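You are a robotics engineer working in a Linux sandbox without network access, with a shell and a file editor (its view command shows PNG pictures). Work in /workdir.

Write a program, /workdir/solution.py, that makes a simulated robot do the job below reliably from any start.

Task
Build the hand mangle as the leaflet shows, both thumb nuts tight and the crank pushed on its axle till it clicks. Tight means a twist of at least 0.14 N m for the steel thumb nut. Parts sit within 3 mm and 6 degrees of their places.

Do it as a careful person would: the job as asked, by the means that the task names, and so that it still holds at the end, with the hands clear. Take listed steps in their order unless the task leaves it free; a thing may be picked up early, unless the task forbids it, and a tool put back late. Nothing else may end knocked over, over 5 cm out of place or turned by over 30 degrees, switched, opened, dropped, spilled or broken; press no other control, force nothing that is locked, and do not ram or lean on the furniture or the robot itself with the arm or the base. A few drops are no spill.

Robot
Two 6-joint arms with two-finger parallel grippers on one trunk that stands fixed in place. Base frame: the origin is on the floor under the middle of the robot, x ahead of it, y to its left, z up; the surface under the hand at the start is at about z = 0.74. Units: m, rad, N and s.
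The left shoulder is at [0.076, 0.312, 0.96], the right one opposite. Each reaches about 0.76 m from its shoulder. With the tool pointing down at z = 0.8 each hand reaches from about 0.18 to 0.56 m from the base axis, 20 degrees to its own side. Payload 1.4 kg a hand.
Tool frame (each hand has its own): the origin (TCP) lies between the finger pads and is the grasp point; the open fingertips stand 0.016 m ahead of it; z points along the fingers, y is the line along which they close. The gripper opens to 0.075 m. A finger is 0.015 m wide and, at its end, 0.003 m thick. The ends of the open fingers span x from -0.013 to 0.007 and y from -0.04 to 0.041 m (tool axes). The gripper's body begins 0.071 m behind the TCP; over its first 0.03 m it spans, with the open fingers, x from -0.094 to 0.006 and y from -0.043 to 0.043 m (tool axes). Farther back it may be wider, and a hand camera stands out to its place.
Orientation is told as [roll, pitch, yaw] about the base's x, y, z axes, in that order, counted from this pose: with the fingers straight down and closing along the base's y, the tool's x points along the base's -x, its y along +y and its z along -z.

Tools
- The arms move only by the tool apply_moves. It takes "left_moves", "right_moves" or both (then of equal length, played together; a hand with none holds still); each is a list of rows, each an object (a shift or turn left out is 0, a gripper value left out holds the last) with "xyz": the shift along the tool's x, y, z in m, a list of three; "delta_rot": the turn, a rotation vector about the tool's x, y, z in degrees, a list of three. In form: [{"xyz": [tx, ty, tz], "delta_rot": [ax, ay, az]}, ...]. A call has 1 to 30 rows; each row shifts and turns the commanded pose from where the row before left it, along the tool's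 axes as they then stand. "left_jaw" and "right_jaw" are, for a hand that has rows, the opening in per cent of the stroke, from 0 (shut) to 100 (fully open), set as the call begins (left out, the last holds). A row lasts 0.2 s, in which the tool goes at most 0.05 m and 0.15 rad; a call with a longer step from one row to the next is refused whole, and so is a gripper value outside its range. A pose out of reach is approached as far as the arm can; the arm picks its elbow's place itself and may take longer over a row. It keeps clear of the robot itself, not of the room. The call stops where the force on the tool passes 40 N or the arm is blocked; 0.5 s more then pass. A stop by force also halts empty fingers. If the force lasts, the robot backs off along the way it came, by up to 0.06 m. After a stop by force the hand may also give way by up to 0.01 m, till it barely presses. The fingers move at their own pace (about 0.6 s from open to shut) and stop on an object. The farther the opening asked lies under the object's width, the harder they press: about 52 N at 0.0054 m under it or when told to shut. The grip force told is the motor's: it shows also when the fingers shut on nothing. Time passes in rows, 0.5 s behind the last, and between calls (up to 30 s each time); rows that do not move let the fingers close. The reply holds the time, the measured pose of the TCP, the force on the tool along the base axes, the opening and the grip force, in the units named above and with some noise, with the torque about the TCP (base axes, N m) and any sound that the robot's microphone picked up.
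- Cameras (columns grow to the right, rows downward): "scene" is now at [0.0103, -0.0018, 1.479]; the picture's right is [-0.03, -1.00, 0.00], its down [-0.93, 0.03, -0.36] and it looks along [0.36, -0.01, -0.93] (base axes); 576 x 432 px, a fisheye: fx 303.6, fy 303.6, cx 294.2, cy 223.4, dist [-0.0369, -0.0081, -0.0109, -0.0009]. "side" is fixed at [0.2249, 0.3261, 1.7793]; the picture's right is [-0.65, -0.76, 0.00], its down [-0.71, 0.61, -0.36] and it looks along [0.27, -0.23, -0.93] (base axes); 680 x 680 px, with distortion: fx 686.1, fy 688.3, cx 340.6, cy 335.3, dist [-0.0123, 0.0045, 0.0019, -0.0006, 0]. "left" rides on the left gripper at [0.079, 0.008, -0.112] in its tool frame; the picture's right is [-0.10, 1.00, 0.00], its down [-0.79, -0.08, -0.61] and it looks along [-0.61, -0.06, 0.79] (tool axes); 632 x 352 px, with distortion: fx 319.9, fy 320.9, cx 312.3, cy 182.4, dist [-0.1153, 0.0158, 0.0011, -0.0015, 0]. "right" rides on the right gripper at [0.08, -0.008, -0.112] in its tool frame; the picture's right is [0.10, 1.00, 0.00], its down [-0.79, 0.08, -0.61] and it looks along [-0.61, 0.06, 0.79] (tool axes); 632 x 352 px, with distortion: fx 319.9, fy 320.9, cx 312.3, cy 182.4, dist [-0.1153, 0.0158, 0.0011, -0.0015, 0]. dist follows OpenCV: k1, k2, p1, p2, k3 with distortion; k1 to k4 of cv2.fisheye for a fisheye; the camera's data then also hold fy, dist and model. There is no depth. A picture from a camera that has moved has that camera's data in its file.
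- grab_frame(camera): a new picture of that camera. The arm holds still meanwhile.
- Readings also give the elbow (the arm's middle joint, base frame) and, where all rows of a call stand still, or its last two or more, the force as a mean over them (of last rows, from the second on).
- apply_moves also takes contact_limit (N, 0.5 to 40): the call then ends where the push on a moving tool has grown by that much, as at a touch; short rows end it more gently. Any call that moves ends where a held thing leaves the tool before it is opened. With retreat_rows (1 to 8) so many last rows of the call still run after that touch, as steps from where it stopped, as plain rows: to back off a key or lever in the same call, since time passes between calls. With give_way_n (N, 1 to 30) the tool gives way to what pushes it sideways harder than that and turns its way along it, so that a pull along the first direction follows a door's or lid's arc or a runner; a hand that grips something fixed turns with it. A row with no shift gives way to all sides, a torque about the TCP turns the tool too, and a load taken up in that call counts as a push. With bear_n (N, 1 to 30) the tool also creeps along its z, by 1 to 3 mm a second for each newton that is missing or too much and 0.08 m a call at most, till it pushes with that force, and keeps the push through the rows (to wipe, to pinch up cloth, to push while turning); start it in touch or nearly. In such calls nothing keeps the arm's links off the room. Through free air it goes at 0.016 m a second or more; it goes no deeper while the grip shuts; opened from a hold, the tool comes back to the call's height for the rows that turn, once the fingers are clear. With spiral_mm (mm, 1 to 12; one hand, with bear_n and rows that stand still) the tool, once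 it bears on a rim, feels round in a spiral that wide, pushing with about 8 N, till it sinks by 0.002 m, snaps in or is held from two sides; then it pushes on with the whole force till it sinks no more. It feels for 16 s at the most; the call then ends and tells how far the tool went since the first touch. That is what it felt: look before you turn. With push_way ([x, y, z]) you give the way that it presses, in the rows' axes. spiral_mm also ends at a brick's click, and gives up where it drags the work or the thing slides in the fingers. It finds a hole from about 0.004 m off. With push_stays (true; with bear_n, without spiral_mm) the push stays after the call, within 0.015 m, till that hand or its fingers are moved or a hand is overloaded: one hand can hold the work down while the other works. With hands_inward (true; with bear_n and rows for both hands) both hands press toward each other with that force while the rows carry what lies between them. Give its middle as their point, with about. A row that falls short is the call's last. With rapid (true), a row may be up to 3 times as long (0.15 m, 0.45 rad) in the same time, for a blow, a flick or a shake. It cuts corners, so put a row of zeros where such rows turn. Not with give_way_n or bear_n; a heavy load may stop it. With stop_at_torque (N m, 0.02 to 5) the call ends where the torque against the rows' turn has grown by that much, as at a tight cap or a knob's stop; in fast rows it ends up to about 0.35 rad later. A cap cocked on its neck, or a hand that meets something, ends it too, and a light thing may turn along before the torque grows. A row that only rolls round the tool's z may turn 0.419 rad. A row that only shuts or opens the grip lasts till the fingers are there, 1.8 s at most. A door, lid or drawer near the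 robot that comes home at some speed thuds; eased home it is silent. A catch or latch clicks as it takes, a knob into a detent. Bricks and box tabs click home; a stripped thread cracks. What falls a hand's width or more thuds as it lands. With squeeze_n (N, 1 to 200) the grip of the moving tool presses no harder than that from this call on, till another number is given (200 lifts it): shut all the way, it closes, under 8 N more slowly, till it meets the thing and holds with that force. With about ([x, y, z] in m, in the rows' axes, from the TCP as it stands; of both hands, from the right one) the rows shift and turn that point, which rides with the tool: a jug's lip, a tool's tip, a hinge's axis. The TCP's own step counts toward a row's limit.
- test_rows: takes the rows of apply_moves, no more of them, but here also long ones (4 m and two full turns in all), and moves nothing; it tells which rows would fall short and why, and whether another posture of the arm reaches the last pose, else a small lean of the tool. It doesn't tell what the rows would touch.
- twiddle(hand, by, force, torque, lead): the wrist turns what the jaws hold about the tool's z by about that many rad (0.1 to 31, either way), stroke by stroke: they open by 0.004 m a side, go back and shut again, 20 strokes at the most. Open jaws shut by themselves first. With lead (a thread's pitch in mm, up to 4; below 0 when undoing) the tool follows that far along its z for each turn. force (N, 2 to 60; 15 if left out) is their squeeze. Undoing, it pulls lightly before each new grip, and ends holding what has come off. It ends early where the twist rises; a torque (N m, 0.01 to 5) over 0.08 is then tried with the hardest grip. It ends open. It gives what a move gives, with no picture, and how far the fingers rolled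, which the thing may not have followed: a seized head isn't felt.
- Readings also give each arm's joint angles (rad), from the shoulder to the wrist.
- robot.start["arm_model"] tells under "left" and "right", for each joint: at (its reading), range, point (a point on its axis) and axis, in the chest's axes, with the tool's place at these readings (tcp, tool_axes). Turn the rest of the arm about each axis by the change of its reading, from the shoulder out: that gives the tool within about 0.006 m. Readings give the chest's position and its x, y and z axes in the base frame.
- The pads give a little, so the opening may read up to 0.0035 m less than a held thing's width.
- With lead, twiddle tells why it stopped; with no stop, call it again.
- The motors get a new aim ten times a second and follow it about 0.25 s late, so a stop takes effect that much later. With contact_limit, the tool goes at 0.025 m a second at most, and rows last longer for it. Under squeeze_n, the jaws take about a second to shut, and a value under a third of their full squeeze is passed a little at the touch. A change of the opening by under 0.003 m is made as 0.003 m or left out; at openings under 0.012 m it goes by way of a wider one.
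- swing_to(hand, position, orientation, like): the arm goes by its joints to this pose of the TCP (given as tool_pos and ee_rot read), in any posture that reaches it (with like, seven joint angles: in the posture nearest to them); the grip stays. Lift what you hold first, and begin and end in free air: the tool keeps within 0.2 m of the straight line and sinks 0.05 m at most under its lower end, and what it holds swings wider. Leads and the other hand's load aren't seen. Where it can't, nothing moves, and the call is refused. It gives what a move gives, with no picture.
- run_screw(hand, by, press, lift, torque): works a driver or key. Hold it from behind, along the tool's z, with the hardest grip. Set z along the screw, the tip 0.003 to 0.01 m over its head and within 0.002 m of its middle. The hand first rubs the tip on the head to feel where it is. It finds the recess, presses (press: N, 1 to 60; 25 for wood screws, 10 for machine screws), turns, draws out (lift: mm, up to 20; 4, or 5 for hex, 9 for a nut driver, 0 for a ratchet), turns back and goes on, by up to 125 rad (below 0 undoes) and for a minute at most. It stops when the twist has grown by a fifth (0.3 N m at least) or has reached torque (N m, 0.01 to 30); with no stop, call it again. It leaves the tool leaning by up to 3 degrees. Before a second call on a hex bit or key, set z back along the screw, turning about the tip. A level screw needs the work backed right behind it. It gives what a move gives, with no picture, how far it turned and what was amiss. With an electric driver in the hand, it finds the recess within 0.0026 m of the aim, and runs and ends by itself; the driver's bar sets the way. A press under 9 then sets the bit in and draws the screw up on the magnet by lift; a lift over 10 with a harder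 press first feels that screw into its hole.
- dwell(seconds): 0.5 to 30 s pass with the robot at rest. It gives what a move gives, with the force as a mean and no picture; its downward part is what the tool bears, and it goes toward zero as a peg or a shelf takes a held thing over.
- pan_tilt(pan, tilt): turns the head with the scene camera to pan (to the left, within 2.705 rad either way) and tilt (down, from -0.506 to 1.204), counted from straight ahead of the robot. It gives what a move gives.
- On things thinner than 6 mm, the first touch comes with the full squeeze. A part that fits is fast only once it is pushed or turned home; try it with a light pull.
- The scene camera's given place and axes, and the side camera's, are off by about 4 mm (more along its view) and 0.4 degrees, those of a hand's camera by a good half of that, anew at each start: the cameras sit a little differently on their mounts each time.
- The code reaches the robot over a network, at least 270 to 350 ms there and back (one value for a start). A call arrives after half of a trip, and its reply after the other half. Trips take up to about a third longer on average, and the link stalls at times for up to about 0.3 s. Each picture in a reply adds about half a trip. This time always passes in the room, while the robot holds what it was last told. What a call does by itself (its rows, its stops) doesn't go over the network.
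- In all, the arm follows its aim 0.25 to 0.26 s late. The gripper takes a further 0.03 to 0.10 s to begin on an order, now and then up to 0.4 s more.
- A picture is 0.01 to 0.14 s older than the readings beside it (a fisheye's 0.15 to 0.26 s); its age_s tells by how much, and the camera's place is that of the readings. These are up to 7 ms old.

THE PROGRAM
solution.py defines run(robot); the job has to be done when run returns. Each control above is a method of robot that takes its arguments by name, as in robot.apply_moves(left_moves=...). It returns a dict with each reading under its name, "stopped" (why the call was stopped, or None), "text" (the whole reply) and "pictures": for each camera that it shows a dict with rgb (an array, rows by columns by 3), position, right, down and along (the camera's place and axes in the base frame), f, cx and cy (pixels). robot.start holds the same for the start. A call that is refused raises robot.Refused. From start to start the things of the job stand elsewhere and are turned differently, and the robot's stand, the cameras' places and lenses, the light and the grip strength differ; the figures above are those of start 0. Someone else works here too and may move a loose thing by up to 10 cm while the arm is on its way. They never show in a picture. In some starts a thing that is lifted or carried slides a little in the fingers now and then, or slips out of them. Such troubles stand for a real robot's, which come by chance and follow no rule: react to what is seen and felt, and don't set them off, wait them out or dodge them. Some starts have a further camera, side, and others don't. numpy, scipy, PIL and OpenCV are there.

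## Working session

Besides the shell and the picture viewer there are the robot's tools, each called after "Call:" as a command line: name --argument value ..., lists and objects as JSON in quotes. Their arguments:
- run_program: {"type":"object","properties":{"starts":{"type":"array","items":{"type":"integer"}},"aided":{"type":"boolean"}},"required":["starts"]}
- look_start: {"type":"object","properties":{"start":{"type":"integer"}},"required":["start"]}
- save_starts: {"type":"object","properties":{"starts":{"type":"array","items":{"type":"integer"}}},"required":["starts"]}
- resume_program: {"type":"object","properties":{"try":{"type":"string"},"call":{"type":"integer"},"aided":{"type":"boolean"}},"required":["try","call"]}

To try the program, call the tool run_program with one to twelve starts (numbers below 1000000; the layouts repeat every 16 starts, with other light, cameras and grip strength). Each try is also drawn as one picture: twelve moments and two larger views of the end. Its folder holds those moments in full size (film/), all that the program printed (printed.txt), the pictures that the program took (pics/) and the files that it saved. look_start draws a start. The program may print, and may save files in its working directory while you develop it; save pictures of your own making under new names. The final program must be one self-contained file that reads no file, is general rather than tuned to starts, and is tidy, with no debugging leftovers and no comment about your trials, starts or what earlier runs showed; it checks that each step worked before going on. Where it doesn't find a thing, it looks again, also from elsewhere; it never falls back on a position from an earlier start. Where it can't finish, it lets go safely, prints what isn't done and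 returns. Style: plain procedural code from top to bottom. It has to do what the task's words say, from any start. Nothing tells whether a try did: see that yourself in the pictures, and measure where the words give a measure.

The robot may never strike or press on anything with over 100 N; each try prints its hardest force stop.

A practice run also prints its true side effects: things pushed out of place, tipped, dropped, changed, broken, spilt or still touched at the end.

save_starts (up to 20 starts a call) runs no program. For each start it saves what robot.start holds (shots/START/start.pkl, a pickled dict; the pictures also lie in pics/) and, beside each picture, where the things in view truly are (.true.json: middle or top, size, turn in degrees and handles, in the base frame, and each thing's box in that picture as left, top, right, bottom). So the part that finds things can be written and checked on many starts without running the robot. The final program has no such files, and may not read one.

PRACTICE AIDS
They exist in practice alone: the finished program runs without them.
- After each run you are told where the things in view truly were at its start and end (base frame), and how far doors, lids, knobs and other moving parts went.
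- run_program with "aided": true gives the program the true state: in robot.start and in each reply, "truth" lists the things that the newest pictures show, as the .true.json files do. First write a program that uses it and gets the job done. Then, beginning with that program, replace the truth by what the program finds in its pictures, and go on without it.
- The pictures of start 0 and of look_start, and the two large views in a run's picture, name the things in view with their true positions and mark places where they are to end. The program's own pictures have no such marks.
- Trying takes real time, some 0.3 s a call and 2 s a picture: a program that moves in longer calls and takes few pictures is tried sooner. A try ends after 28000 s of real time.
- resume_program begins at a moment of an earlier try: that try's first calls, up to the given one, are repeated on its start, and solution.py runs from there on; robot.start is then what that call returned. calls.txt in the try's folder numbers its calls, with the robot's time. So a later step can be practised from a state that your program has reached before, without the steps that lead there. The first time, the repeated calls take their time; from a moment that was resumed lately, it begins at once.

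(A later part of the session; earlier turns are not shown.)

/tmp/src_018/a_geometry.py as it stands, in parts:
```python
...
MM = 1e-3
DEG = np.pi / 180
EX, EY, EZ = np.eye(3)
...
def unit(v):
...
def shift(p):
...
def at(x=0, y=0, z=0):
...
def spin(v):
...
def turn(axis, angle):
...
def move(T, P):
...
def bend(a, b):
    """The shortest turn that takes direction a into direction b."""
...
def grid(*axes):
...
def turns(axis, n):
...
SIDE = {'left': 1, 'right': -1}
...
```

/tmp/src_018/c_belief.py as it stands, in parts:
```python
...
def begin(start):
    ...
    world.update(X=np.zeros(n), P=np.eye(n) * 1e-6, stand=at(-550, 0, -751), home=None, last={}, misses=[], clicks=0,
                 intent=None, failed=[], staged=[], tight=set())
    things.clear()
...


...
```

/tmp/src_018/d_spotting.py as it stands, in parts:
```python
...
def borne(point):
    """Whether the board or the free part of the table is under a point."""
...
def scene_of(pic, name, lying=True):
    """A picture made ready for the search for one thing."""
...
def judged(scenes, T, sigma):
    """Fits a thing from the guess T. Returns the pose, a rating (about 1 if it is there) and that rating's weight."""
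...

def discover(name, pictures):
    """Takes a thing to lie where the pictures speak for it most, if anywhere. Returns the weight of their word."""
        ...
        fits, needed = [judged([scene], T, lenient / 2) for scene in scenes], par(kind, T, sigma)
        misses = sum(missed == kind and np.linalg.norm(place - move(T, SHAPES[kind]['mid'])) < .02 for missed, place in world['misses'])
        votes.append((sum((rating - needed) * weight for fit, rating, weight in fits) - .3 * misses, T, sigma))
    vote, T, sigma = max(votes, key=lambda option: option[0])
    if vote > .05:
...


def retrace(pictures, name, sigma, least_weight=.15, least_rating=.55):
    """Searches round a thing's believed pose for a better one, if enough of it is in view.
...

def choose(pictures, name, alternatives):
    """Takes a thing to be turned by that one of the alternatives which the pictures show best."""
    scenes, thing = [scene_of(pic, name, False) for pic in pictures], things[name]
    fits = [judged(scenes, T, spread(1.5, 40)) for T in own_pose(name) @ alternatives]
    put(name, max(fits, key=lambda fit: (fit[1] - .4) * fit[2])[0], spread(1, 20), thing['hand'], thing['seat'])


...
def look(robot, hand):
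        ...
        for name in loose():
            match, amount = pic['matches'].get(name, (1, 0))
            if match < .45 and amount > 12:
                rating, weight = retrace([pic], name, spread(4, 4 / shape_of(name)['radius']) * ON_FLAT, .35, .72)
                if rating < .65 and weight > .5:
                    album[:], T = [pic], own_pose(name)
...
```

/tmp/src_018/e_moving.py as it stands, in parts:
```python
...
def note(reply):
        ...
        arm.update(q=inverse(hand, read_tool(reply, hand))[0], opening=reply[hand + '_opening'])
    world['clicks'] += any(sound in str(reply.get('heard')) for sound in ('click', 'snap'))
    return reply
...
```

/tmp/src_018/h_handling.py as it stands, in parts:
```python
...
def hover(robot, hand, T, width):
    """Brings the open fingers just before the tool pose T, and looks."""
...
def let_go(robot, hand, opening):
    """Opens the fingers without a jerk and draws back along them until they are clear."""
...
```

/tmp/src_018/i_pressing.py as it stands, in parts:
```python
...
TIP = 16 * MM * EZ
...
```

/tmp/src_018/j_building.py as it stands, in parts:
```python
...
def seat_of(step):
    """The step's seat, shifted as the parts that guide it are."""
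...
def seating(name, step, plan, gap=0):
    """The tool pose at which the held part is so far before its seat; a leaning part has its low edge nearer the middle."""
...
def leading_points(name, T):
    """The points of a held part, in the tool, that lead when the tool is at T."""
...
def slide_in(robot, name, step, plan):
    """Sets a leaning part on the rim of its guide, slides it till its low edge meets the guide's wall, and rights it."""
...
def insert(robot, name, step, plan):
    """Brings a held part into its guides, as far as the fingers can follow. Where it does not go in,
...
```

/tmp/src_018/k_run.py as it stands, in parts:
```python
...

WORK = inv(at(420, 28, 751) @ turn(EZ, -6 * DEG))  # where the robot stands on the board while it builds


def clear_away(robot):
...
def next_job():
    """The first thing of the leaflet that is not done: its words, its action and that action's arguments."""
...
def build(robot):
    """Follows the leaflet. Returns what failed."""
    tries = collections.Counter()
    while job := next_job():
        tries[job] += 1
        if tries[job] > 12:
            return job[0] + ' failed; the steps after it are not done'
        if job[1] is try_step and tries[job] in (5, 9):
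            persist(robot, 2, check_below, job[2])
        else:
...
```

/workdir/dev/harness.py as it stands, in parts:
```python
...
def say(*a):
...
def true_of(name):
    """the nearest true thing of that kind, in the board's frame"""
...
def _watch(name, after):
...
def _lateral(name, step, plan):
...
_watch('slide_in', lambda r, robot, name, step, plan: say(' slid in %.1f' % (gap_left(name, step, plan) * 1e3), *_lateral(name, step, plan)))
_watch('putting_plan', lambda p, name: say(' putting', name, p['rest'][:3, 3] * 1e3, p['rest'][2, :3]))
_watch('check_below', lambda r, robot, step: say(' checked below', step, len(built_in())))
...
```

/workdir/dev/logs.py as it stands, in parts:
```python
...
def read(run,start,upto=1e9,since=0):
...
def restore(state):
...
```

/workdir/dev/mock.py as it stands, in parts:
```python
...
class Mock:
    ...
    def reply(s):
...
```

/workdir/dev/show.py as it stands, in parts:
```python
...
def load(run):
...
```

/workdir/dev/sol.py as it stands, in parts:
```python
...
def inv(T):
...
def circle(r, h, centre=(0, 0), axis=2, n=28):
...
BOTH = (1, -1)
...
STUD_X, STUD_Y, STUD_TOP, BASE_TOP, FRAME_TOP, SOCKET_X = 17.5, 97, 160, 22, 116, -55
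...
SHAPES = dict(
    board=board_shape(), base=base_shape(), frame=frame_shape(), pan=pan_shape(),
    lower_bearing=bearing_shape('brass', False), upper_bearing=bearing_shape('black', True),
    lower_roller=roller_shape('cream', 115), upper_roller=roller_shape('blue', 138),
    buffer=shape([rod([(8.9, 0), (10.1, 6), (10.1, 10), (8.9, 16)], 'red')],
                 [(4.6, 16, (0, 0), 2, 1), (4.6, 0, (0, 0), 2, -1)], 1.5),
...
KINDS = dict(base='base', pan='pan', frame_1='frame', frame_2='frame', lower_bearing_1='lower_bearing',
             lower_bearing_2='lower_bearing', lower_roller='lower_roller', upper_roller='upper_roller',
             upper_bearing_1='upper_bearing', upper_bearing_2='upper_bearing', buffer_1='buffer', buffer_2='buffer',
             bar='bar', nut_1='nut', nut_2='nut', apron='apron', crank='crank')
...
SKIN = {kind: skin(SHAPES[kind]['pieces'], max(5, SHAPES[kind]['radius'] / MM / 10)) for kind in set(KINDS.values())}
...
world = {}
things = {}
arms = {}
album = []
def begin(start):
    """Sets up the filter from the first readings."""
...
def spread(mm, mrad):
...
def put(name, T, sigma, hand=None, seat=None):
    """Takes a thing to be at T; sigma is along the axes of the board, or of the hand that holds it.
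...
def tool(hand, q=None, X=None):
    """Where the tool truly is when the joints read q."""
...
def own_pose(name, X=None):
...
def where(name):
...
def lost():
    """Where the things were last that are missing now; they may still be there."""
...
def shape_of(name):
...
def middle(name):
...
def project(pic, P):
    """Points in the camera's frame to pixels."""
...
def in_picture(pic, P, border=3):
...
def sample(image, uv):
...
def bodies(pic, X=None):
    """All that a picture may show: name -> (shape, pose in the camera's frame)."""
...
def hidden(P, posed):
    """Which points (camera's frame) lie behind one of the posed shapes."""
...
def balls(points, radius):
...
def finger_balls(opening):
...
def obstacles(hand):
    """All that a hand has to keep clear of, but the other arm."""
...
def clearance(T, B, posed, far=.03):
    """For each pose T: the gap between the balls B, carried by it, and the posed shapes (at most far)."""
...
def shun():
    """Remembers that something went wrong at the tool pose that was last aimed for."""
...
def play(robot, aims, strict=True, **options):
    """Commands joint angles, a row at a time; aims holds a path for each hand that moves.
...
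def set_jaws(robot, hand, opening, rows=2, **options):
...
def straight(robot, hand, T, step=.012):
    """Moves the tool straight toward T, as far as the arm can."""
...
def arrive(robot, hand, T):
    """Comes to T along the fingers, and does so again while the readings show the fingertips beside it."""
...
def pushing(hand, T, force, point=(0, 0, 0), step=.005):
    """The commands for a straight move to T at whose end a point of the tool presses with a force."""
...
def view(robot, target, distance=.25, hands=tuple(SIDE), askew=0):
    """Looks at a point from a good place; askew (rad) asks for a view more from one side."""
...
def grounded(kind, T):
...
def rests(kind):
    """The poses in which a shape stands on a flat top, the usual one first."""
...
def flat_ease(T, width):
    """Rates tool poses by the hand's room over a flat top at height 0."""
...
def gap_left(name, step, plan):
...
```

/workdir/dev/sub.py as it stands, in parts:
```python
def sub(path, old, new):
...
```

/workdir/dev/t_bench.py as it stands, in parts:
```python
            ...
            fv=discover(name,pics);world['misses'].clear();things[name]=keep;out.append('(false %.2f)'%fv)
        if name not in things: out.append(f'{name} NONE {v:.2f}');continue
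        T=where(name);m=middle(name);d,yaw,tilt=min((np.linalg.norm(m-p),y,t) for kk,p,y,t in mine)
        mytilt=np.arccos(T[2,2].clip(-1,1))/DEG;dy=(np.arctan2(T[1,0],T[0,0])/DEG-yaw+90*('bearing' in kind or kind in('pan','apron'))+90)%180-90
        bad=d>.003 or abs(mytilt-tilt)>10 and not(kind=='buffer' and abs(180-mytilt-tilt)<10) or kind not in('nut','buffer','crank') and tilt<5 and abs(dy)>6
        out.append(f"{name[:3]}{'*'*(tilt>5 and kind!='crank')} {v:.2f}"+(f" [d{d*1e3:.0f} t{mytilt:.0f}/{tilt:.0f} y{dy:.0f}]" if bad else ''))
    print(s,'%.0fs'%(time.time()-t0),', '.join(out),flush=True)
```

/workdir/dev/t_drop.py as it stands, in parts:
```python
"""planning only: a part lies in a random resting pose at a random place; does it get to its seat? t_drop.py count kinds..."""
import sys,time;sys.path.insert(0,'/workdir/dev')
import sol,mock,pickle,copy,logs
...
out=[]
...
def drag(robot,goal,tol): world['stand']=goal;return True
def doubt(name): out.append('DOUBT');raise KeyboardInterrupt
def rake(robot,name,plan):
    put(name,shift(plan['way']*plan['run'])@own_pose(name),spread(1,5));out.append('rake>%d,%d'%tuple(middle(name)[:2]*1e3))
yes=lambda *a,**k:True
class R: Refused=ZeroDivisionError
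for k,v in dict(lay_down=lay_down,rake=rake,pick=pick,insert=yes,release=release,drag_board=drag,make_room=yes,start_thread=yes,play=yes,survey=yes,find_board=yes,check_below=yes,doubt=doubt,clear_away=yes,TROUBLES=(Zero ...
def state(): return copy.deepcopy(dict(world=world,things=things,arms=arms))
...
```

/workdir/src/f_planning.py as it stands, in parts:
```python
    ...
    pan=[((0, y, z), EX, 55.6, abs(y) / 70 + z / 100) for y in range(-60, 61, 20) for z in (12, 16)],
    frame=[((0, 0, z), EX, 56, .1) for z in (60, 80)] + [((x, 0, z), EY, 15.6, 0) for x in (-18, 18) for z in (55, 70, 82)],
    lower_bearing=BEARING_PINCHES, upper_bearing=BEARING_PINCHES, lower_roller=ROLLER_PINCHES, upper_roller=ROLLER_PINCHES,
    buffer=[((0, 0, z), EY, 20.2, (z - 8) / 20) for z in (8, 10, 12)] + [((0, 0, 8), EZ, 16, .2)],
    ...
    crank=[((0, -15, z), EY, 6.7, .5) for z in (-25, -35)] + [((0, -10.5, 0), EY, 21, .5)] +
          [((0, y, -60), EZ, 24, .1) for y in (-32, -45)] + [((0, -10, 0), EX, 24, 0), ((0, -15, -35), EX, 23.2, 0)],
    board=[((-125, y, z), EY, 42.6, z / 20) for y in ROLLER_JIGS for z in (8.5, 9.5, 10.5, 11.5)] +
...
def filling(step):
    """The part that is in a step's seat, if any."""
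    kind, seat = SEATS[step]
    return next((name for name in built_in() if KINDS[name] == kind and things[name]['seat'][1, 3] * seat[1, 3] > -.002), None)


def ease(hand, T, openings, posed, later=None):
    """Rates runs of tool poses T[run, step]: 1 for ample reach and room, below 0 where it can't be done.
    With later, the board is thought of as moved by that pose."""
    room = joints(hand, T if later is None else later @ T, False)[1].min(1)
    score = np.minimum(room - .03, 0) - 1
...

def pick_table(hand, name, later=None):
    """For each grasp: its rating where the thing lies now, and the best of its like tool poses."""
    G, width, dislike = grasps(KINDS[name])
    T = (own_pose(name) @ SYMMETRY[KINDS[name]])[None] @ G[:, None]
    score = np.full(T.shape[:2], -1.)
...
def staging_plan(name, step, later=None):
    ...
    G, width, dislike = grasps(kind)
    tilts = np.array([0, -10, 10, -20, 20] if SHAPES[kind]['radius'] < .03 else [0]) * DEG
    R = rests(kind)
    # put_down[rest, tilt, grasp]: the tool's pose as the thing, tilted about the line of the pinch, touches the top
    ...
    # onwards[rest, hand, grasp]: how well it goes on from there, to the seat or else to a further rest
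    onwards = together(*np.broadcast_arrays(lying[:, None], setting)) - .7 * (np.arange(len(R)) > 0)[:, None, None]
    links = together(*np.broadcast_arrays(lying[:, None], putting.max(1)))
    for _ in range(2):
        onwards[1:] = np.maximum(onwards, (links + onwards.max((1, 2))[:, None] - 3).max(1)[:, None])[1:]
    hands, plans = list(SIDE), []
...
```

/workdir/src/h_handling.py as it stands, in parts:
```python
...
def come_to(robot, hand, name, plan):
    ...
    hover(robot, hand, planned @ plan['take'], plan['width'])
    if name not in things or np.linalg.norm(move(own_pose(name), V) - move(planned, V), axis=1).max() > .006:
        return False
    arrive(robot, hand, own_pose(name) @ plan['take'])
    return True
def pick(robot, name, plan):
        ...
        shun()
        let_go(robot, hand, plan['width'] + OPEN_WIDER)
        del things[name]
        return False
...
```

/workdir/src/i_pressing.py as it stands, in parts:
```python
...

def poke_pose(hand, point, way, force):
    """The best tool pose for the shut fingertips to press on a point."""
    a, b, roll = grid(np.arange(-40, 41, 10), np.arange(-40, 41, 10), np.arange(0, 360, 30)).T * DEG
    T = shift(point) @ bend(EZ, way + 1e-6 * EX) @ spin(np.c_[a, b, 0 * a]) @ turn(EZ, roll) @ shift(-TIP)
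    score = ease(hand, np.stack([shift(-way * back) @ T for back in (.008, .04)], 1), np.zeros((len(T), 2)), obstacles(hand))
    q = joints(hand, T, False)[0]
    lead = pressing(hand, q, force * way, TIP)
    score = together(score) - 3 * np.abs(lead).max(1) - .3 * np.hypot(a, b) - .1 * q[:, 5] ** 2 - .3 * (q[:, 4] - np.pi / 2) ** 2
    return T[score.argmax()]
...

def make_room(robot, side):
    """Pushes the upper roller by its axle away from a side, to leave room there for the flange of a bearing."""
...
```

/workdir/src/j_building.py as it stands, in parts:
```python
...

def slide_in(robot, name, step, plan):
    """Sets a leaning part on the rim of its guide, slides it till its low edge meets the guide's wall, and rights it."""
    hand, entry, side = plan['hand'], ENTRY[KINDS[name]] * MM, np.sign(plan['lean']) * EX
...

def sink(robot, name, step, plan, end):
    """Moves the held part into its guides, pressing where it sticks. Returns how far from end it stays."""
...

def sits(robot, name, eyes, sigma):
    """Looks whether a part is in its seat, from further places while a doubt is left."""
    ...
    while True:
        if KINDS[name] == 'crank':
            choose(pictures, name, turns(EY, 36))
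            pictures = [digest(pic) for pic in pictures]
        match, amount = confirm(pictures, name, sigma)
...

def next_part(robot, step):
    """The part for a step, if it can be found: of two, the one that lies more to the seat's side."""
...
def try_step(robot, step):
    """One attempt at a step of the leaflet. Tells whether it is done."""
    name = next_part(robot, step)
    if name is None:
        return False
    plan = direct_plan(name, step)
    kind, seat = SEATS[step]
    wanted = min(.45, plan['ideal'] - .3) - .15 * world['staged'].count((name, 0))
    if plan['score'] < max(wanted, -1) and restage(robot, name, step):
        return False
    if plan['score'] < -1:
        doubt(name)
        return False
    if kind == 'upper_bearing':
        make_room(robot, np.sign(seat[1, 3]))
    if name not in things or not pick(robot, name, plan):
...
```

```bash
cd /workdir/dev; cat > /tmp/e1.py <<'E'
import sys;sys.path.insert(0,'/workdir/dev')
from sub import *
# --- choose takes poses; frame hole; looks
sub('src/d_spotting.py','''def choose(pictures, name, alternatives):
    """Takes a thing to be turned by that one of the alternatives which the pictures show best."""
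    scenes, thing = [scene_of(pic, name, False) for pic in pictures], things[name]
    fits = [judged(scenes, T, spread(1.5, 40)) for T in own_pose(name) @ alternatives]
    put(name, max(fits, key=lambda fit: (fit[1] - .4) * fit[2])[0], spread(1, 20), thing['hand'], thing['seat'])
''','''def choose(pictures, name, poses):
    """Takes a thing to be at that one of the poses which the pictures show best."""
    scenes, thing = [scene_of(pic, name, False) for pic in pictures], things[name]
    fits = [judged(scenes, T, spread(1.5, 40)) for T in poses]
    put(name, max(fits, key=lambda fit: (fit[1] - .4) * fit[2])[0], spread(1, 20), thing['hand'], thing['seat'])


def hole_shade(pic, name, side):
    """How bright the middle of the end of a frame's leg is against the face round it; 1 if that is not in plain view."""
    posed = bodies(pic)
    M = posed[name][1]
    inner, outer = (move(M, np.vstack([circle(r, z, (side * STUD_X, 0)) for z in (0, 94)]) * MM) for r in (1.8, 6))
    seen = in_picture(pic, outer) & ~hidden(.995 * outer, posed.values()) & (np.abs(unit(outer) @ M[:3, 2]) > .3)
    if seen.sum() < 14:
        return 1
    return np.divide(*(np.median(sample(np.float32(pic['rgb']), project(pic, P[seen])).sum(1)) + 1 for P in (inner, outer)))
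''')
sub('src/d_spotting.py','''            match, amount = pic['matches'].get(name, (1, 0))
            if match < .45''','''            match, amount = pic['matches'].get(name, (1, 0))
            if KINDS[name] == 'frame' and match > .55 and hole_shade(pic, name, -1) < .85 * min(hole_shade(pic, name, 1), 1):
                put(name, own_pose(name) @ turn(EZ, np.pi), spread(1, 15))
            if match < .45''')
sub('src/d_spotting.py','''        misses = sum(missed == kind and np.linalg.norm(place - move(T, SHAPES[kind]['mid'])) < .02 for missed, place in world['misses'])
        votes.append((sum((rating - needed) * weight for fit, rating, weight in fits) - .3 * misses, T, sigma))
''','''        votes.append((sum((rating - needed) * weight for fit, rating, weight in fits) - .3 * misses(kind, T), T, sigma))
''')
sub('src/d_spotting.py','''def discover(name, pictures):''','''def misses(kind, T):
    """How often a thing was thought to lie at T, and could not be had there."""
    return sum(missed == kind and np.linalg.norm(place - move(T, SHAPES[kind]['mid'])) < .02 for missed, place in world['misses'])


def discover(name, pictures):''')
# --- pan
sub('src/j_building.py','''def sink(robot, name, step, plan, end):''','''def rub_in(robot, name, step, plan):
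    """Works the leaning pan in between its rails: along its length till both ends of its low edge have dropped in,
    then against the rail, and once more along its length when it is level. A light grip lets it rock."""
    hand, side = plan['hand'], np.sign(plan['lean']) * EX
    point, leaning = leading_points(name, tool(hand)).mean(0), seating(name, step, plan, .003)
    plan['lean'] = 0
    level = seating(name, step, plan)
    play(robot, {hand: pushing(hand, leaning, -2.5 * EZ, point, .002)})
    set_jaws(robot, hand, 0, squeeze_n=7)
    for T, way in ((leaning, EY), (leaning, -EY), (leaning, 0 * EY), (leaning, side), (level, side / 3), (level, EY), (level, -EY), (level, 0 * EY)):
        play(robot, {hand: pushing(hand, shift(.005 * way) @ T, 1.5 * way - 2.5 * EZ, point, .0015)})
    set_jaws(robot, hand, 0, squeeze_n=200)


def sink(robot, name, step, plan, end):''')
sub('src/j_building.py','''            slide_in(robot, name, step, plan)
''','''            (rub_in if kind == 'pan' else slide_in)(robot, name, step, plan)
''')
sub('src/j_building.py','''        if KINDS[name] == 'crank':
            choose(pictures, name, turns(EY, 36))
''','''        if KINDS[name] in ('pan', 'crank'):
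            choose(pictures, name, look_alikes(name))
''')
sub('src/j_building.py','''def sits(robot, name, eyes, sigma):''','''def look_alikes(name):
    """Poses that are easily taken for the believed one: the crank hanging another way, the pan riding on a rail."""
    if KINDS[name] == 'crank':
        return own_pose(name) @ turns(EY, 36)
    riding = [at(0, 3 * s, 3) @ turn(EX, 2.2 * s * DEG) for s in BOTH] + [at(1.5 * s, 0, 2.5) @ turn(EY, -5 * s * DEG) for s in BOTH]
    return [own_pose(name), *own_pose('base') @ things[name]['seat'] @ np.array([at(), *riding])]


def sits(robot, name, eyes, sigma):''')
# --- fell in, rake
sub('src/j_building.py','''def next_part(robot, step):''','''def fell_in(robot, name, step):
    """Looks whether a part that was lost over its seat lies in it."""
    kind, last, sigma = KINDS[name], world['last'][name], spread(3, 60)
    T = shift(-way_in(kind) * LET_GO.get(kind, [0])[0] * MM) @ seat_of(step)
    if np.linalg.norm(move(last - T, shape_of(name)['mid'])[:2]) > .04:
        return False
    pic = view(robot, move(T, shape_of(name)['mid']), .2)
    put(name, T, spread(1, 15), seat=SEATS[step][1])
    if retrace([pic], name, sigma)[0] < .6 or not sits(robot, name, [pic['hand']], sigma):
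        del things[name]
        world['last'][name] = last
    return name in things


def next_part(robot, step):''')
sub('src/j_building.py','''    name = next_part(robot, step)
    if name is None:
        return False
    plan = direct_plan(name, step)
    kind, seat = SEATS[step]
''','''    kind, seat = SEATS[step]
    if any(fell_in(robot, name, step) for name in lost() if KINDS[name] == kind):
        return True
    name = next_part(robot, step)
    if name is None:
        return False
    plan = direct_plan(name, step)
''')
sub('src/j_building.py','''    if plan['score'] < -1:
        doubt(name)
        return False
''','''    if plan['score'] < -1:
        if not (misses(kind, own_pose(name)) and rake(robot, name)):
            doubt(name)
        return False
''')
sub('src/i_pressing.py','''def poke_pose(hand, point, way, force):
    """The best tool pose for the shut fingertips to press on a point."""
    a, b, roll = grid(np.arange(-40, 41, 10), np.arange(-40, 41, 10), np.arange(0, 360, 30)).T * DEG
    T = shift(point) @ bend(EZ, way + 1e-6 * EX) @ spin(np.c_[a, b, 0 * a]) @ turn(EZ, roll) @ shift(-TIP)
''','''def tip_poses(point, way):
    """Tool poses with the fingertips at a point, pointing roughly one way; also how far each leans from that."""
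    a, b, roll = grid(np.arange(-40, 41, 10), np.arange(-40, 41, 10), np.arange(0, 360, 30)).T * DEG
    return shift(point) @ bend(EZ, way + 1e-6 * EX) @ spin(np.c_[a, b, 0 * a]) @ turn(EZ, roll) @ shift(-TIP), np.hypot(a, b)


def poke_pose(hand, point, way, force):
    """The best tool pose for the shut fingertips to press on a point."""
    T, lean = tip_poses(point, way)
''')
sub('src/i_pressing.py','.3 * np.hypot(a, b) - .1','.3 * lean - .1')
sub('src/i_pressing.py','''def make_room(robot, side):''','''def raking_plan(name):
    """The best way to push a thing along the ground to where it can be taken better."""
    P, posed, plans = move(own_pose(name), SKIN[KINDS[name]]), surroundings([name]), []
    for way in turns(EZ, 12)[:, :3, 0]:
        moves = shift(np.outer(np.arange(1, 10) * .005, way))
        free = np.minimum.accumulate(clearance(at(z=3) @ moves, balls(P, 0), posed)) > 0
        if not free[2] or not borne(middle(name) + .07 * way):
            continue
        moved = moves[free][-1]
        behind = middle(name) + way * (((P - middle(name)) @ way).min() - .007)
        T, lean = tip_poses(np.r_[behind[:2], P[:, 2].min() + .006], -EZ)
        shut = np.zeros((len(T), 2))
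        for hand in SIDE:
            score = together(ease(hand, np.stack([T, T @ at(z=-30)], 1), shut, obstacles(hand)),
                             ease(hand, np.stack([moved @ T, moves[2] @ T], 1), shut, posed)) - .3 * lean
            if score.max() > -1:
                holds = sum(np.maximum(pick_table(either, name, moved=moved)[0], 0).sum() for either in SIDE)
                plans.append(dict(score=score.max() + np.log(holds + .1), hand=hand, start=T[score.argmax()], way=way, moved=moved))
    return max(plans, key=lambda plan: plan['score'], default=None)


def rake(robot, name):
    """Pushes a thing that cannot be taken aside with the shut fingertips. Tells whether there was a way to."""
    plan = raking_plan(name)
    if plan:
        hand, way = plan['hand'], plan['way']
        hover(robot, hand, plan['start'], -OPEN_WIDER)
        arrive(robot, hand, plan['start'])
        arms[hand]['busy'] = True
        play(robot, {hand: pushing(hand, shift(.004 * way) @ plan['moved'] @ tool(hand), way, TIP, .003)})
        world['last'][name] = plan['moved'] @ own_pose(name)
        del things[name]
        straight(robot, hand, shift(-.004 * way) @ tool(hand) @ at(z=-40), .007)
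        arms[hand]['busy'] = False
        album.clear()
    return plan is not None


def make_room(robot, side):''')
sub('src/f_planning.py','''def pick_table(hand, name, later=None):
    """For each grasp: its rating where the thing lies now, and the best of its like tool poses."""
    G, width, dislike = grasps(KINDS[name])
    T = (own_pose(name) @ SYMMETRY''','''def pick_table(hand, name, later=None, moved=at()):
    """For each grasp: its rating where the thing lies, or would if moved, and the best of its like tool poses."""
    G, width, dislike = grasps(KINDS[name])
    T = (moved @ own_pose(name) @ SYMMETRY''')
sub('src/f_planning.py','''for x in (-18, 18) for z in (55, 70, 82)],''','''for x in (-18, 18) for z in (55, 70, 82)] +
          [((x, 0, z), EX, 20.8, .3) for x in (-17.6, 17.6) for z in (60, 82)],''')
# --- wider release
sub('src/h_handling.py','''    let_go(robot, hand, plan['width'] + OPEN_WIDER)
    put(name, there''','''    openings = np.minimum(plan['width'] + OPEN_WIDER + np.array([.016, .008, 0]), .075)
    let_go(robot, hand, max(openings, key=lambda opening: clearance(at(z=3) @ T, finger_balls(opening), obstacles(hand), .002)))
    put(name, there''')
sub('src/h_handling.py','''    if name not in things or np.linalg.norm(move(own_pose(name), V) - move(planned, V), axis=1).max() > .006:
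        return False
''','''    if name not in things:
        shun()
    if name not in things or np.linalg.norm(move(own_pose(name), V) - move(planned, V), axis=1).max() > .006:
        return False
''')
sub('dev/t_drop.py','''def doubt(name): out.append('DOUBT');raise KeyboardInterrupt
def rake(robot,name,plan):
    put(name,shift(plan['way']*plan['run'])@own_pose(name),spread(1,5));out.append('rake>%d,%d'%tuple(middle(name)[:2]*1e3))''','''def doubt(name): out.append('DOUBT');raise KeyboardInterrupt
def rake(robot,name):
    plan=raking_plan(name)
    if plan: put(name,plan['moved']@own_pose(name),spread(1,5));out.append('rake>%d,%d'%tuple(middle(name)[:2]*1e3))
    return plan is not None
sol.misses=lambda *a:1''')
E
python3 /tmp/e1.py; cd ..; grep -n "def move" -A6 src/a_geometry.py; ./mk dev/harness.py dev/x_second.py; cd dev; (timeout 550 python3 t_drop.py 40 nut > /tmp/d1.txt 2>&1 &) ; timeout 550 python3 t_drop.py 25 frame; cat /tmp/d1.txt
```

```text
68:def move(T, P):
69-    P = np.asarray(P)
70-    if P.ndim == 1:
71-        return T[..., :3, :3] @ P + T[..., :3, 3]
72-    return P @ np.swapaxes(T[..., :3, :3], -1, -2) + T[..., None, :3, 3]
73-
74-
3016 solution.py
  frame 10 2 [186.   8.  -3.] [-0. 10. -0.] False rake>147,30 frame_2>-116,-106(2.3)r4 frame_2>-116,-106(2.1)r4 frame_2>-116,-106(0.6)r4 frame_2>-116,-106(-0.9)r4 frame_2>-116,-106(-2.4)r4 17s
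  frame 13 2 [135. 128.  -3.] [ -0. -10.  -0.] False rake>135,83 rake>135,128 rake>135,83 rake>135,128 rake>135,83 rake>135,128 5s
  frame 0 2 [168. 227.  -3.] [-0. 10. -0.] False rake>167,271 rake>167,316 rake>206,339 rake>206,294 rake>206,339 rake>206,294 5s
  frame 13 1 [-86. 180.   8.] [-0. 10. -0.] False frame_1>-104,182(3.7)r4 frame_1>-104,182(2.2)r4 frame_1>-104,182(0.7)r4 frame_1>-104,182(-0.8)r4 frame_1>-104,182(-2.3)r4 frame_1>-104,182(-3.8)r4 22s
  frame 13 1 [-82. 185.   8.] [-0. 10. -0.] False frame_1>-104,182(3.7)r4 frame_1>-104,182(2.2)r4 frame_1>-104,182(0.7)r4 frame_1>-104,182(-0.8)r4 frame_1>-104,182(-2.3)r4 frame_1>-104,182(-3.8)r4 20s
  frame 13 1 [-95. 202.   8.] [-0. 10. -0.] False frame_1>-104,182(3.7)r4 frame_1>-104,182(2.2)r4 frame_1>-104,182(0.7)r4 frame_1>-104,182(-0.8)r4 frame_1>-104,182(-2.3)r4 frame_1>-104,182(-3.8)r4 20s
frame 19 / 25
  nut 3 12 [ -71. -141.    9.] [ -0.  -0. -10.] False rake>-56,-141 rake>-81,-141 DOUBT 4s
  nut 3 12 [33. 64. 34.] [-9.  3. -0.] False DOUBT 1s
nut 38 / 40
```

```bash
cd /workdir/dev; cat > /tmp/t1.py <<'E'
import sys;sys.path.insert(0,'/workdir/dev')
import sol,pickle,logs
from sol import *
np.set_printoptions(precision=2,suppress=True,linewidth=200)
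S=pickle.load(open('/tmp/states.pkl','rb'));begin(pickle.load(open('/workdir/shots/13/start.pkl','rb')));logs.restore(S[13,1])
name,kind='frame_1','frame';R=rests(kind);G,width,dislike=grasps(kind)
print(len(G),[R[r][2,:3] for r in range(len(R))])
lying=flat_ease(R[:,None]@G,width);put_down=R[:,None]@G
for r in range(len(R)):
    both=np.minimum(lying[r],lying[0]);ok=(both>0)&(np.abs(put_down[0][:,2,1])<.6)
    print(r,ok.sum(),[(width[j],round(both[j],1),(R[r]@G[j])[2,2].round(2),(R[0]@G[j])[2,2].round(2),G[j][2,3].round(3)) for j in np.flatnonzero(ok)][:8])
E
timeout 200 python3 /tmp/t1.py | sed 's/np.float64//g'
```

```text
514 [array([0., 0., 1.]), array([-1.,  0.,  0.]), array([-0.,  0., -1.]), array([ 1.,  0., -0.]), array([0., 1., 0.]), array([ 0., -1., -0.])]
0 236 [((0.056), (0.2), (-0.34), (-0.34), (0.063)), ((0.056), (1.0), (-0.5), (-0.5), (0.065)), ((0.056), (1.0), (-0.5), (-0.5), (0.065)), ((0.056), (1.0), (-0.64), (-0.64), (0.066)), ((0.056), (1.0), (-0.64), (-0.64), (0.066)), ((0.056), (1.0), (-0.77), (-0.77), (0.068)), ((0.056), (1.0), (-0.77), (-0.77), (0.068)), ((0.056), (1.0), (-0.87), (-0.87), (0.069))]
1 49 [((0.0156), (1.0), (-0.87), (-0.5), (0.06)), ((0.0156), (1.0), (-0.87), (-0.5), (0.06)), ((0.0156), (1.0), (-0.77), (-0.64), (0.061)), ((0.0156), (1.0), (-0.77), (-0.64), (0.061)), ((0.0156), (1.0), (-0.64), (-0.77), (0.063)), ((0.0156), (1.0), (-0.64), (-0.77), (0.063)), ((0.0156), (0.5), (-0.5), (-0.87), (0.064)), ((0.0156), (1.0), (-0.5), (-0.87), (0.064))]
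2 0 []
3 49 [((0.0156), (0.3), (-0.64), (-0.77), (0.063)), ((0.0156), (0.3), (-0.77), (-0.64), (0.061)), ((0.0156), (0.3), (-0.77), (-0.64), (0.061)), ((0.0156), (0.4), (-0.87), (-0.5), (0.06)), ((0.0156), (0.4), (-0.87), (-0.5), (0.06)), ((0.0156), (0.3), (-0.64), (-0.77), (0.078)), ((0.0156), (0.3), (-0.77), (-0.64), (0.076)), ((0.0156), (0.3), (-0.77), (-0.64), (0.076))]
4 1 [((0.056), (0.0), (-0.98), (-0.17), (0.082))]
5 1 [((0.056), (0.0), (-0.98), (-0.17), (0.082))]
```

```bash
cd /workdir/dev; cat > /tmp/e2.py <<'E'
import sys;sys.path.insert(0,'/workdir/dev')
from sub import *
cut('src/f_planning.py','''    frame=[((0, 0, z), EX, 56, .1)''','''    lower_bearing=BEARING''','''    frame=[((0, y, z), EX, 56, .1 + abs(y) / 10) for y in (-4, 0, 4) for z in (60, 80)] +
          [((x, y, 70), EX, 20.8, .6) for x in (-17.6, 17.6) for y in (-4, 4)] +
          [((x, 0, z), EY, 15.6, 0) for x in (-18, 18) for z in (55, 70, 82)],
''')
sub('src/f_planning.py','''          [((0, y, -60), EZ, 24, .1) for y in (-32, -45)] + [((0, -10, 0), EX, 24, 0), ((0, -15, -35), EX, 23.2, 0)],''','''          [((0, y, -60), axis, 24, .1) for y in (-32, -45) for axis in (EZ, EX)] + [((0, -10, 0), EX, 24, 0), ((0, -15, -35), EX, 23.2, 0)],''')
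E
python3 /tmp/e2.py; cd ..; ./mk dev/harness.py dev/x_second.py; cd dev; (timeout 550 python3 t_drop.py 25 crank upper_bearing > /tmp/d1.txt 2>&1 &) ; timeout 550 python3 t_drop.py 25 frame; cat /tmp/d1.txt
```

```text
3017 solution.py
  frame 0 2 [168. 227.  -3.] [-0. 10. -0.] False rake>154,234 rake>154,279 rake>154,234 rake>154,279 rake>154,234 rake>154,279 26s
frame 24 / 25
  crank 7 15 [ -47. -171.   15.] [ 1.  8. -5.] False rake>-24,-209 rake>-24,-244 rake>-16,-231 rake>-16,-246 DOUBT 11s
  crank 7 15 [ -73. -199.   15.] [ 3.  8. -5.] False rake>-33,-176 rake>11,-176 rake>-33,-176 rake>11,-176 rake>-33,-176 rake>11,-176 29s
```

```bash
cd /workdir/dev; timeout 500 python3 t_plan.py 0 1 2 3 4 5 6 7 2>&1 | cut -c1-330; cat /tmp/d1.txt
```

```text
0 33s None apron>-140,-166(6.4) lower_2>-136,166(6.2) nut_1>-8,-186(6.8) nut_2>-168,-282(6.1) DRAG 1.3 1.3 upper_1>-168,166(6.6) nut_1>-136,-90(6.4) DRAG 1.3 1.3
1 28s None apron>-116,-70(6.7) upper_2>-40,-186(6.7) lower_1>-200,-250(5.9)r1 lower_1>-200,-218(6.3) buffer_2>56,-186(6.3) DRAG 1.3 1.3 DRAG 1.3 1.3
2 41s None pan!NOPLACE apron>-116,-94(6.7) upper_1>-40,-186(6.5) upper_2>-136,-346(6.5) lower_1>-200,198(6.7) nut_2>-40,-314(5.7) buffer_2>-72,-346(6.6) pan>-128,158(4.2) DRAG 1.3 1.3 [pan 0.3] lower_2>-104,230(6.3) nut_1>-136,38(6.7) DRAG 1.3 1.3
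3 33s None apron>-116,-70(6.6) buffer_1>-168,166(6.8) buffer_2>-8,-186(6.7) DRAG 1.3 1.3 DRAG 1.3 1.3
4 28s None lower_1>-72,166(6.1) nut_2>-72,-346(6.8) buffer_2>-136,-346(6.9) DRAG 1.3 1.3 pan>-152,182(4.6) upper_1>-200,262(6.8) DRAG 1.3 1.3
5 34s None apron>-116,-94(6.7) upper_2>-104,198(6.4) lower_2>24,-186(6.5) nut_1>-104,38(6.0) nut_2>-200,-250(5.3)r2 nut_2>-72,-346(6.6) buffer_1>-200,-250(6.5) DRAG 1.3 1.3 [buffer_1 0.4] DRAG 1.3 1.3
6 34s None apron>-140,-166(6.4) lower_2>-136,230(6.2) nut_1>-200,-314(5.4)r2 nut_1>56,-186(6.5) buffer_1>-8,-186(6.4) DRAG 1.3 1.3 nut_1>-136,-90(6.3) DRAG 1.3 1.3
7 30s None apron>-140,194(5.8) upper_2>24,-186(6.6) nut_1>-136,-346(6.9) DRAG 1.3 1.3 DRAG 1.3 1.3
  crank 7 15 [ -47. -171.   15.] [ 1.  8. -5.] False rake>-24,-209 rake>-24,-244 rake>-16,-231 rake>-16,-246 DOUBT 11s
  crank 7 15 [ -73. -199.   15.] [ 3.  8. -5.] False rake>-33,-176 rake>11,-176 rake>-33,-176 rake>11,-176 rake>-33,-176 rake>11,-176 29s
  crank 7 15 [ -94. -291.   15.] [-2.  8. -5.] False rake>-54,-268 rake>-93,-246 rake>-93,-201 rake>-72,-213 rake>-94,-252 rake>-94,-207 31s
  crank 10 15 [-185. -197.   15.] [ 1.  8. -5.] False rake>-184,-152 rake>-145,-174 rake>-168,-213 rake>-168,-168 rake>-168,-213 rake>-168,-168 25s
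  crank 7 15 [-149. -249.   15.] [ 1.  8. -5.] False rake>-171,-209 rake>-132,-187 rake>-110,-226 rake>-132,-187 rake>-110,-226 rake>-132,-187 25s
  crank 13 15 [ -86. -184.   15.] [ 1.  8. -5.] False rake>-86,-229 rake>-86,-184 rake>-86,-229 rake>-86,-184 rake>-86,-229 rake>-86,-184 35s
  crank 13 15 [ -81. -180.   15.] [-2.  8. -5.] False rake>-35,-180 rake>-80,-180 rake>-35,-180 rake>-80,-180 rake>-35,-180 rake>-80,-180 29s
crank 18 / 25
upper_bearing 25 / 25
```

```bash
cd /workdir/dev; cat > /tmp/t1.py <<'E'
import sys;sys.path.insert(0,'/workdir/dev')
import sol,pickle,logs
from sol import *
np.set_printoptions(precision=2,suppress=True,linewidth=200)
kind='crank';R=rests(kind);G,width,dislike=grasps(kind)
T=grounded(kind,bend(unit(np.array([.1,.83,-.55])),EZ))
ly=flat_ease(T@G,width);print(len(G),SHAPES[kind]['radius'],(ly>0).sum())
for tl in ([0],[0,-15,15],[0,-30,30],[0,-45,45]):
    tilts=np.array(tl)*DEG
    put_down = grounded(kind, R[:, None, None] @ G @ turn(EY, tilts)[:, None] @ inv(G)) @ G
    putting = np.minimum(flat_ease(put_down, width), np.where(np.abs(put_down[..., 2, 1]) < .6, 1, -1)).max(1)
    print(tl,[((np.minimum(p,ly)>.3)&((T@G)[:,2,2]<-.5)).sum() for p in putting])
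E
timeout 200 python3 /tmp/t1.py | sed 's/np.int64//g'; timeout 400 python3 t_plan.py 8 9 10 11 12 13 14 15 2>&1 | cut -c1-330
```

```text
438 0.051613951602255764 86
[0] [(0), (0), (0)]
[0, -15, 15] [(0), (5), (0)]
[0, -30, 30] [(0), (17), (0)]
[0, -45, 45] [(0), (30), (0)]
8 30s None upper_2>-200,230(6.5) lower_1>-136,198(6.4) lower_2>-104,134(5.9) nut_1>-136,-154(6.5) buffer_2>-200,-250(6.6) DRAG 1.3 1.3 upper_1>-200,166(6.7) nut_2>-136,-346(6.9) DRAG 1.3 1.3
9 74s None apron>-188,-310(6.5)r4 apron>-188,-310(6.6)r5 apron>-152,170(6.5) upper_1>-40,-186(6.2) upper_2>-136,-154(6.3) lower_2>-168,-250(5.0) nut_2>24,-186(6.4) buffer_2>-168,-346(6.5) DRAG 1.3 1.3 lower_1>56,294(5.6) DRAG 1.3 1.3
10 32s None apron>-140,194(7.0) upper_1>-40,-186(6.5) upper_2>56,-186(6.6) nut_1>-40,-314(5.8) buffer_1>-200,-282(5.2)r1 buffer_1>-104,-346(6.1) buffer_2>-136,134(6.5) DRAG 1.3 1.3 lower_2>-104,-122(5.6) nut_1>-136,-122(6.3) DRAG 1.3 1.3
11 69s None apron>-200,-310(6.5)r5 apron>-200,-310(6.6)r4 apron>-152,170(6.5) upper_1>-40,-186(6.4) lower_2>24,-186(6.4) nut_1>-72,-346(6.1) buffer_2>-136,-58(6.3) DRAG 1.3 1.3 DRAG 1.3 1.3
12 43s None pan>-8,-346(6.1) apron>-116,-94(6.7) upper_1>-136,198(6.5) upper_2>-40,-186(6.6) lower_1>-200,-186(5.6)r1 nut_1>24,-186(6.7) buffer_2>-200,-314(5.3)r1 buffer_2>-200,-250(6.1) DRAG 1.3 1.3 lower_1>-40,-346(5.9)r3 nut_1>-136,38(6.3) DRAG 1.3 1.3
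13 44s None apron>4,-178(6.4) upper_2>-200,166(6.6) buffer_1>-168,-282(6.6) DRAG 1.3 1.3 nut_2>-136,-58(6.7) apron>4,-346(7.0) DRAG 1.3 1.3
14 37s None upper_2>-168,198(6.7) lower_1>-104,198(6.5) nut_1>-40,-314(6.2) buffer_2>-200,-282(6.7) DRAG 1.3 1.3 upper_1>-200,294(6.6) upper_2>-168,198(6.2) nut_1>-136,-122(6.3) apron>-20,-346(7.6) DRAG 1.3 1.3
15 33s None apron>-140,182(6.9) upper_2>24,-186(6.5) lower_1>-40,-186(6.1) lower_2>-104,134(6.0) nut_1>-168,-282(6.5) buffer_2>-136,-154(5.8) DRAG 1.3 1.3 nut_2>-136,-346(6.9) DRAG 1.3 1.3
```

```bash
cd /workdir/dev; cat > /tmp/e3.py <<'E'
import sys;sys.path.insert(0,'/workdir/dev')
from sub import *
sub('src/f_planning.py','''    tilts = np.array([0, -10, 10, -20, 20] if SHAPES[kind]['radius'] < .03 else [0]) * DEG
''','''    small = SHAPES[kind]['radius'] < .03
    tilts = np.array([0, -10, 10, -20, 20] if small else [0, -22, 22] if kind == 'crank' else [0]) * DEG
''')
sub('src/f_planning.py',''' - .7 * (np.arange(len(R)) > 0)[:, None, None]''',''' - (.7 if small else 2) * (np.arange(len(R)) > 0)[:, None, None]''')
sub('src/f_planning.py','''onwards.max((1, 2))[:, None] - 3)''','''onwards.max((1, 2))[:, None] - (3 if small else 3.5))''')
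E
python3 /tmp/e3.py; cd ..; ./mk dev/harness.py dev/x_second.py; cd dev; (timeout 550 python3 t_drop.py 14 crank apron > /tmp/d1.txt 2>&1 &) ; timeout 400 python3 t_plan.py 9 11 13 2>&1 | cut -c1-330; timeout 300 python3 t_drop.py 12 frame;  cat /tmp/d1.txt
```

```text
3018 solution.py
9 35s None apron>-140,-166(6.4) upper_1>-200,166(6.7) upper_2>-200,230(6.5) nut_2>24,-186(6.6) buffer_2>-136,198(6.7) DRAG 1.3 1.3 DRAG 1.3 1.3
11 35s None apron>-140,-166(6.4) upper_1>-200,166(6.7) lower_2>-200,230(6.3) nut_1>24,-186(6.3) buffer_2>-136,198(6.6) DRAG 1.3 1.3 nut_2>-136,-90(6.9) DRAG 1.3 1.3
13 36s None apron>4,-178(6.4) upper_2>-200,166(6.6) buffer_1>-168,-282(6.6) DRAG 1.3 1.3 nut_2>-136,-58(6.7) apron>4,-346(7.0) DRAG 1.3 1.3
frame 12 / 12
  crank 7 15 [ -47. -171.   15.] [ 1.  8. -5.] False rake>-24,-209 rake>-24,-244 rake>-16,-231 rake>-16,-246 DOUBT 13s
  crank 10 15 [-185. -197.   15.] [ 1.  8. -5.] False rake>-184,-152 rake>-145,-174 rake>-168,-213 rake>-168,-168 rake>-168,-213 rake>-168,-168 27s
crank 12 / 14
```

```bash
cd /workdir/dev; cat > /tmp/e4.py <<'E'
import sys;sys.path.insert(0,'/workdir/dev')
from sub import *
sub('src/e_moving.py','''    world['clicks'] += any(''','''    world['time'] = reply['time']
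    world['clicks'] += any(''')
sub('src/c_belief.py','''intent=None, failed=[],''','''time=0, intent=None, failed=[],''')
sub('src/k_run.py','''    tries = collections.Counter()
    while job := next_job():
        tries[job] += 1
        if tries[job] > 12:
            return job[0] + ' failed; the steps after it are not done'
        if job[1] is try_step and tries[job] in (5, 9):
''','''    tries = collections.defaultdict(list)
    while job := next_job():
        tries[job].append(world['time'])
        if len(tries[job]) > 14 or world['time'] > tries[job][0] + PATIENCE:
            return job[0] + ' failed; the steps after it are not done'
        if job[1] is try_step and len(tries[job]) in (5, 9):
''')
sub('src/k_run.py','''while it builds
''','''while it builds
PATIENCE = 1200  # how long one step is tried, in s
''')
sub('dev/harness.py','''_watch('putting_plan',''','''_watch('rub_in', lambda r, robot, name, step, plan: say(' rubbed in %.1f' % (gap_left(name, step, plan) * 1e3), *_lateral(name, step, plan)))
_watch('rake', lambda r, robot, name: say('RAKE', name, r))
_watch('doubt', lambda r, name: say('DOUBT', name))
_watch('fell_in', lambda r, robot, name, step: say(' fell in', name, r, true_of(name)))
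_watch('putting_plan',''')
E
python3 /tmp/e4.py; cd ..; grep -n "'time'" dev/mock.py | head -3; ./mk dev/harness.py dev/x_second.py; cd dev; cat /tmp/d1.txt | tail -3; timeout 500 python3 t_mock.py 3 2>&1 | tail -12 | cut -c1-200
```

```text
3024 solution.py
  crank 7 15 [ -47. -171.   15.] [ 1.  8. -5.] False rake>-24,-209 rake>-24,-244 rake>-16,-231 rake>-16,-246 DOUBT 13s
  crank 10 15 [-185. -197.   15.] [ 1.  8. -5.] False rake>-184,-152 rake>-145,-174 rake>-168,-213 rake>-168,-168 rake>-168,-213 rake>-168,-168 27s
crank 12 / 14
The mangle is built.
3 robot 1477 cpu 178 pics 171 16
```

```bash
cd /workdir/dev; timeout 100 python3 -c "
import logs
L=logs.read(18,35,60)
print({(r['name'],'time' in r['reply']) for r in L if r['kind']=='move'})"; cat /tmp/d1.txt | tail -2; V=1 timeout 420 python3 t_drop.py 7 apron | cut -c1-200
```

```text
{('dwell', True), ('pan_tilt', True), ('apply_moves', True)}
  crank 10 15 [-185. -197.   15.] [ 1.  8. -5.] False rake>-184,-152 rake>-145,-174 rake>-168,-213 rake>-168,-168 rake>-168,-213 rake>-168,-168 27s
crank 12 / 14
  apron 7 14 [-193.  211.   13.] [-10.  -0.   3.] True apron>-140,182(5.8)r4 apron>-176,194(7.6)r0 [1.1] 30s
  apron 7 14 [-187.  224.   13.] [10. -0.  3.] True apron>-140,182(5.9)r4 apron>-176,194(7.6)r0 [1.1] 30s
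  apron 7 14 [-154.   42.   28.] [ -0.  -0. -10.] True apron>-164,-22(5.6)r4 [0.7] 10s
  apron 7 14 [-168.   92.   28.] [ -0.  -0. -10.] True apron>-176,50(6.0)r5 apron>-152,122(7.6)r0 [1.1] 24s
  apron 0 14 [-139.  -73.   28.] [ -0.  -0. -10.] True apron>-176,26(5.9)r5 apron>-152,122(7.5)r0 [1.1] 31s
  apron 0 14 [-167. -104.   13.] [10. -0.  3.] True apron>-140,194(5.0)r4 apron>-176,194(7.6)r0 [1.1] 33s
  apron 0 14 [-128. -142.   13.] [-10.  -0.   3.] True apron>-92,-346(5.8)r4 [0.9] 14s
apron 7 / 7
```

```bash
cd /workdir; rm -rf /tmp/src_019; cp -r src /tmp/src_019; df -h /workdir | tail -1; du -sh runs
```

```text
/dev/vda        252G   29G   53G  36% /
27G	runs
```

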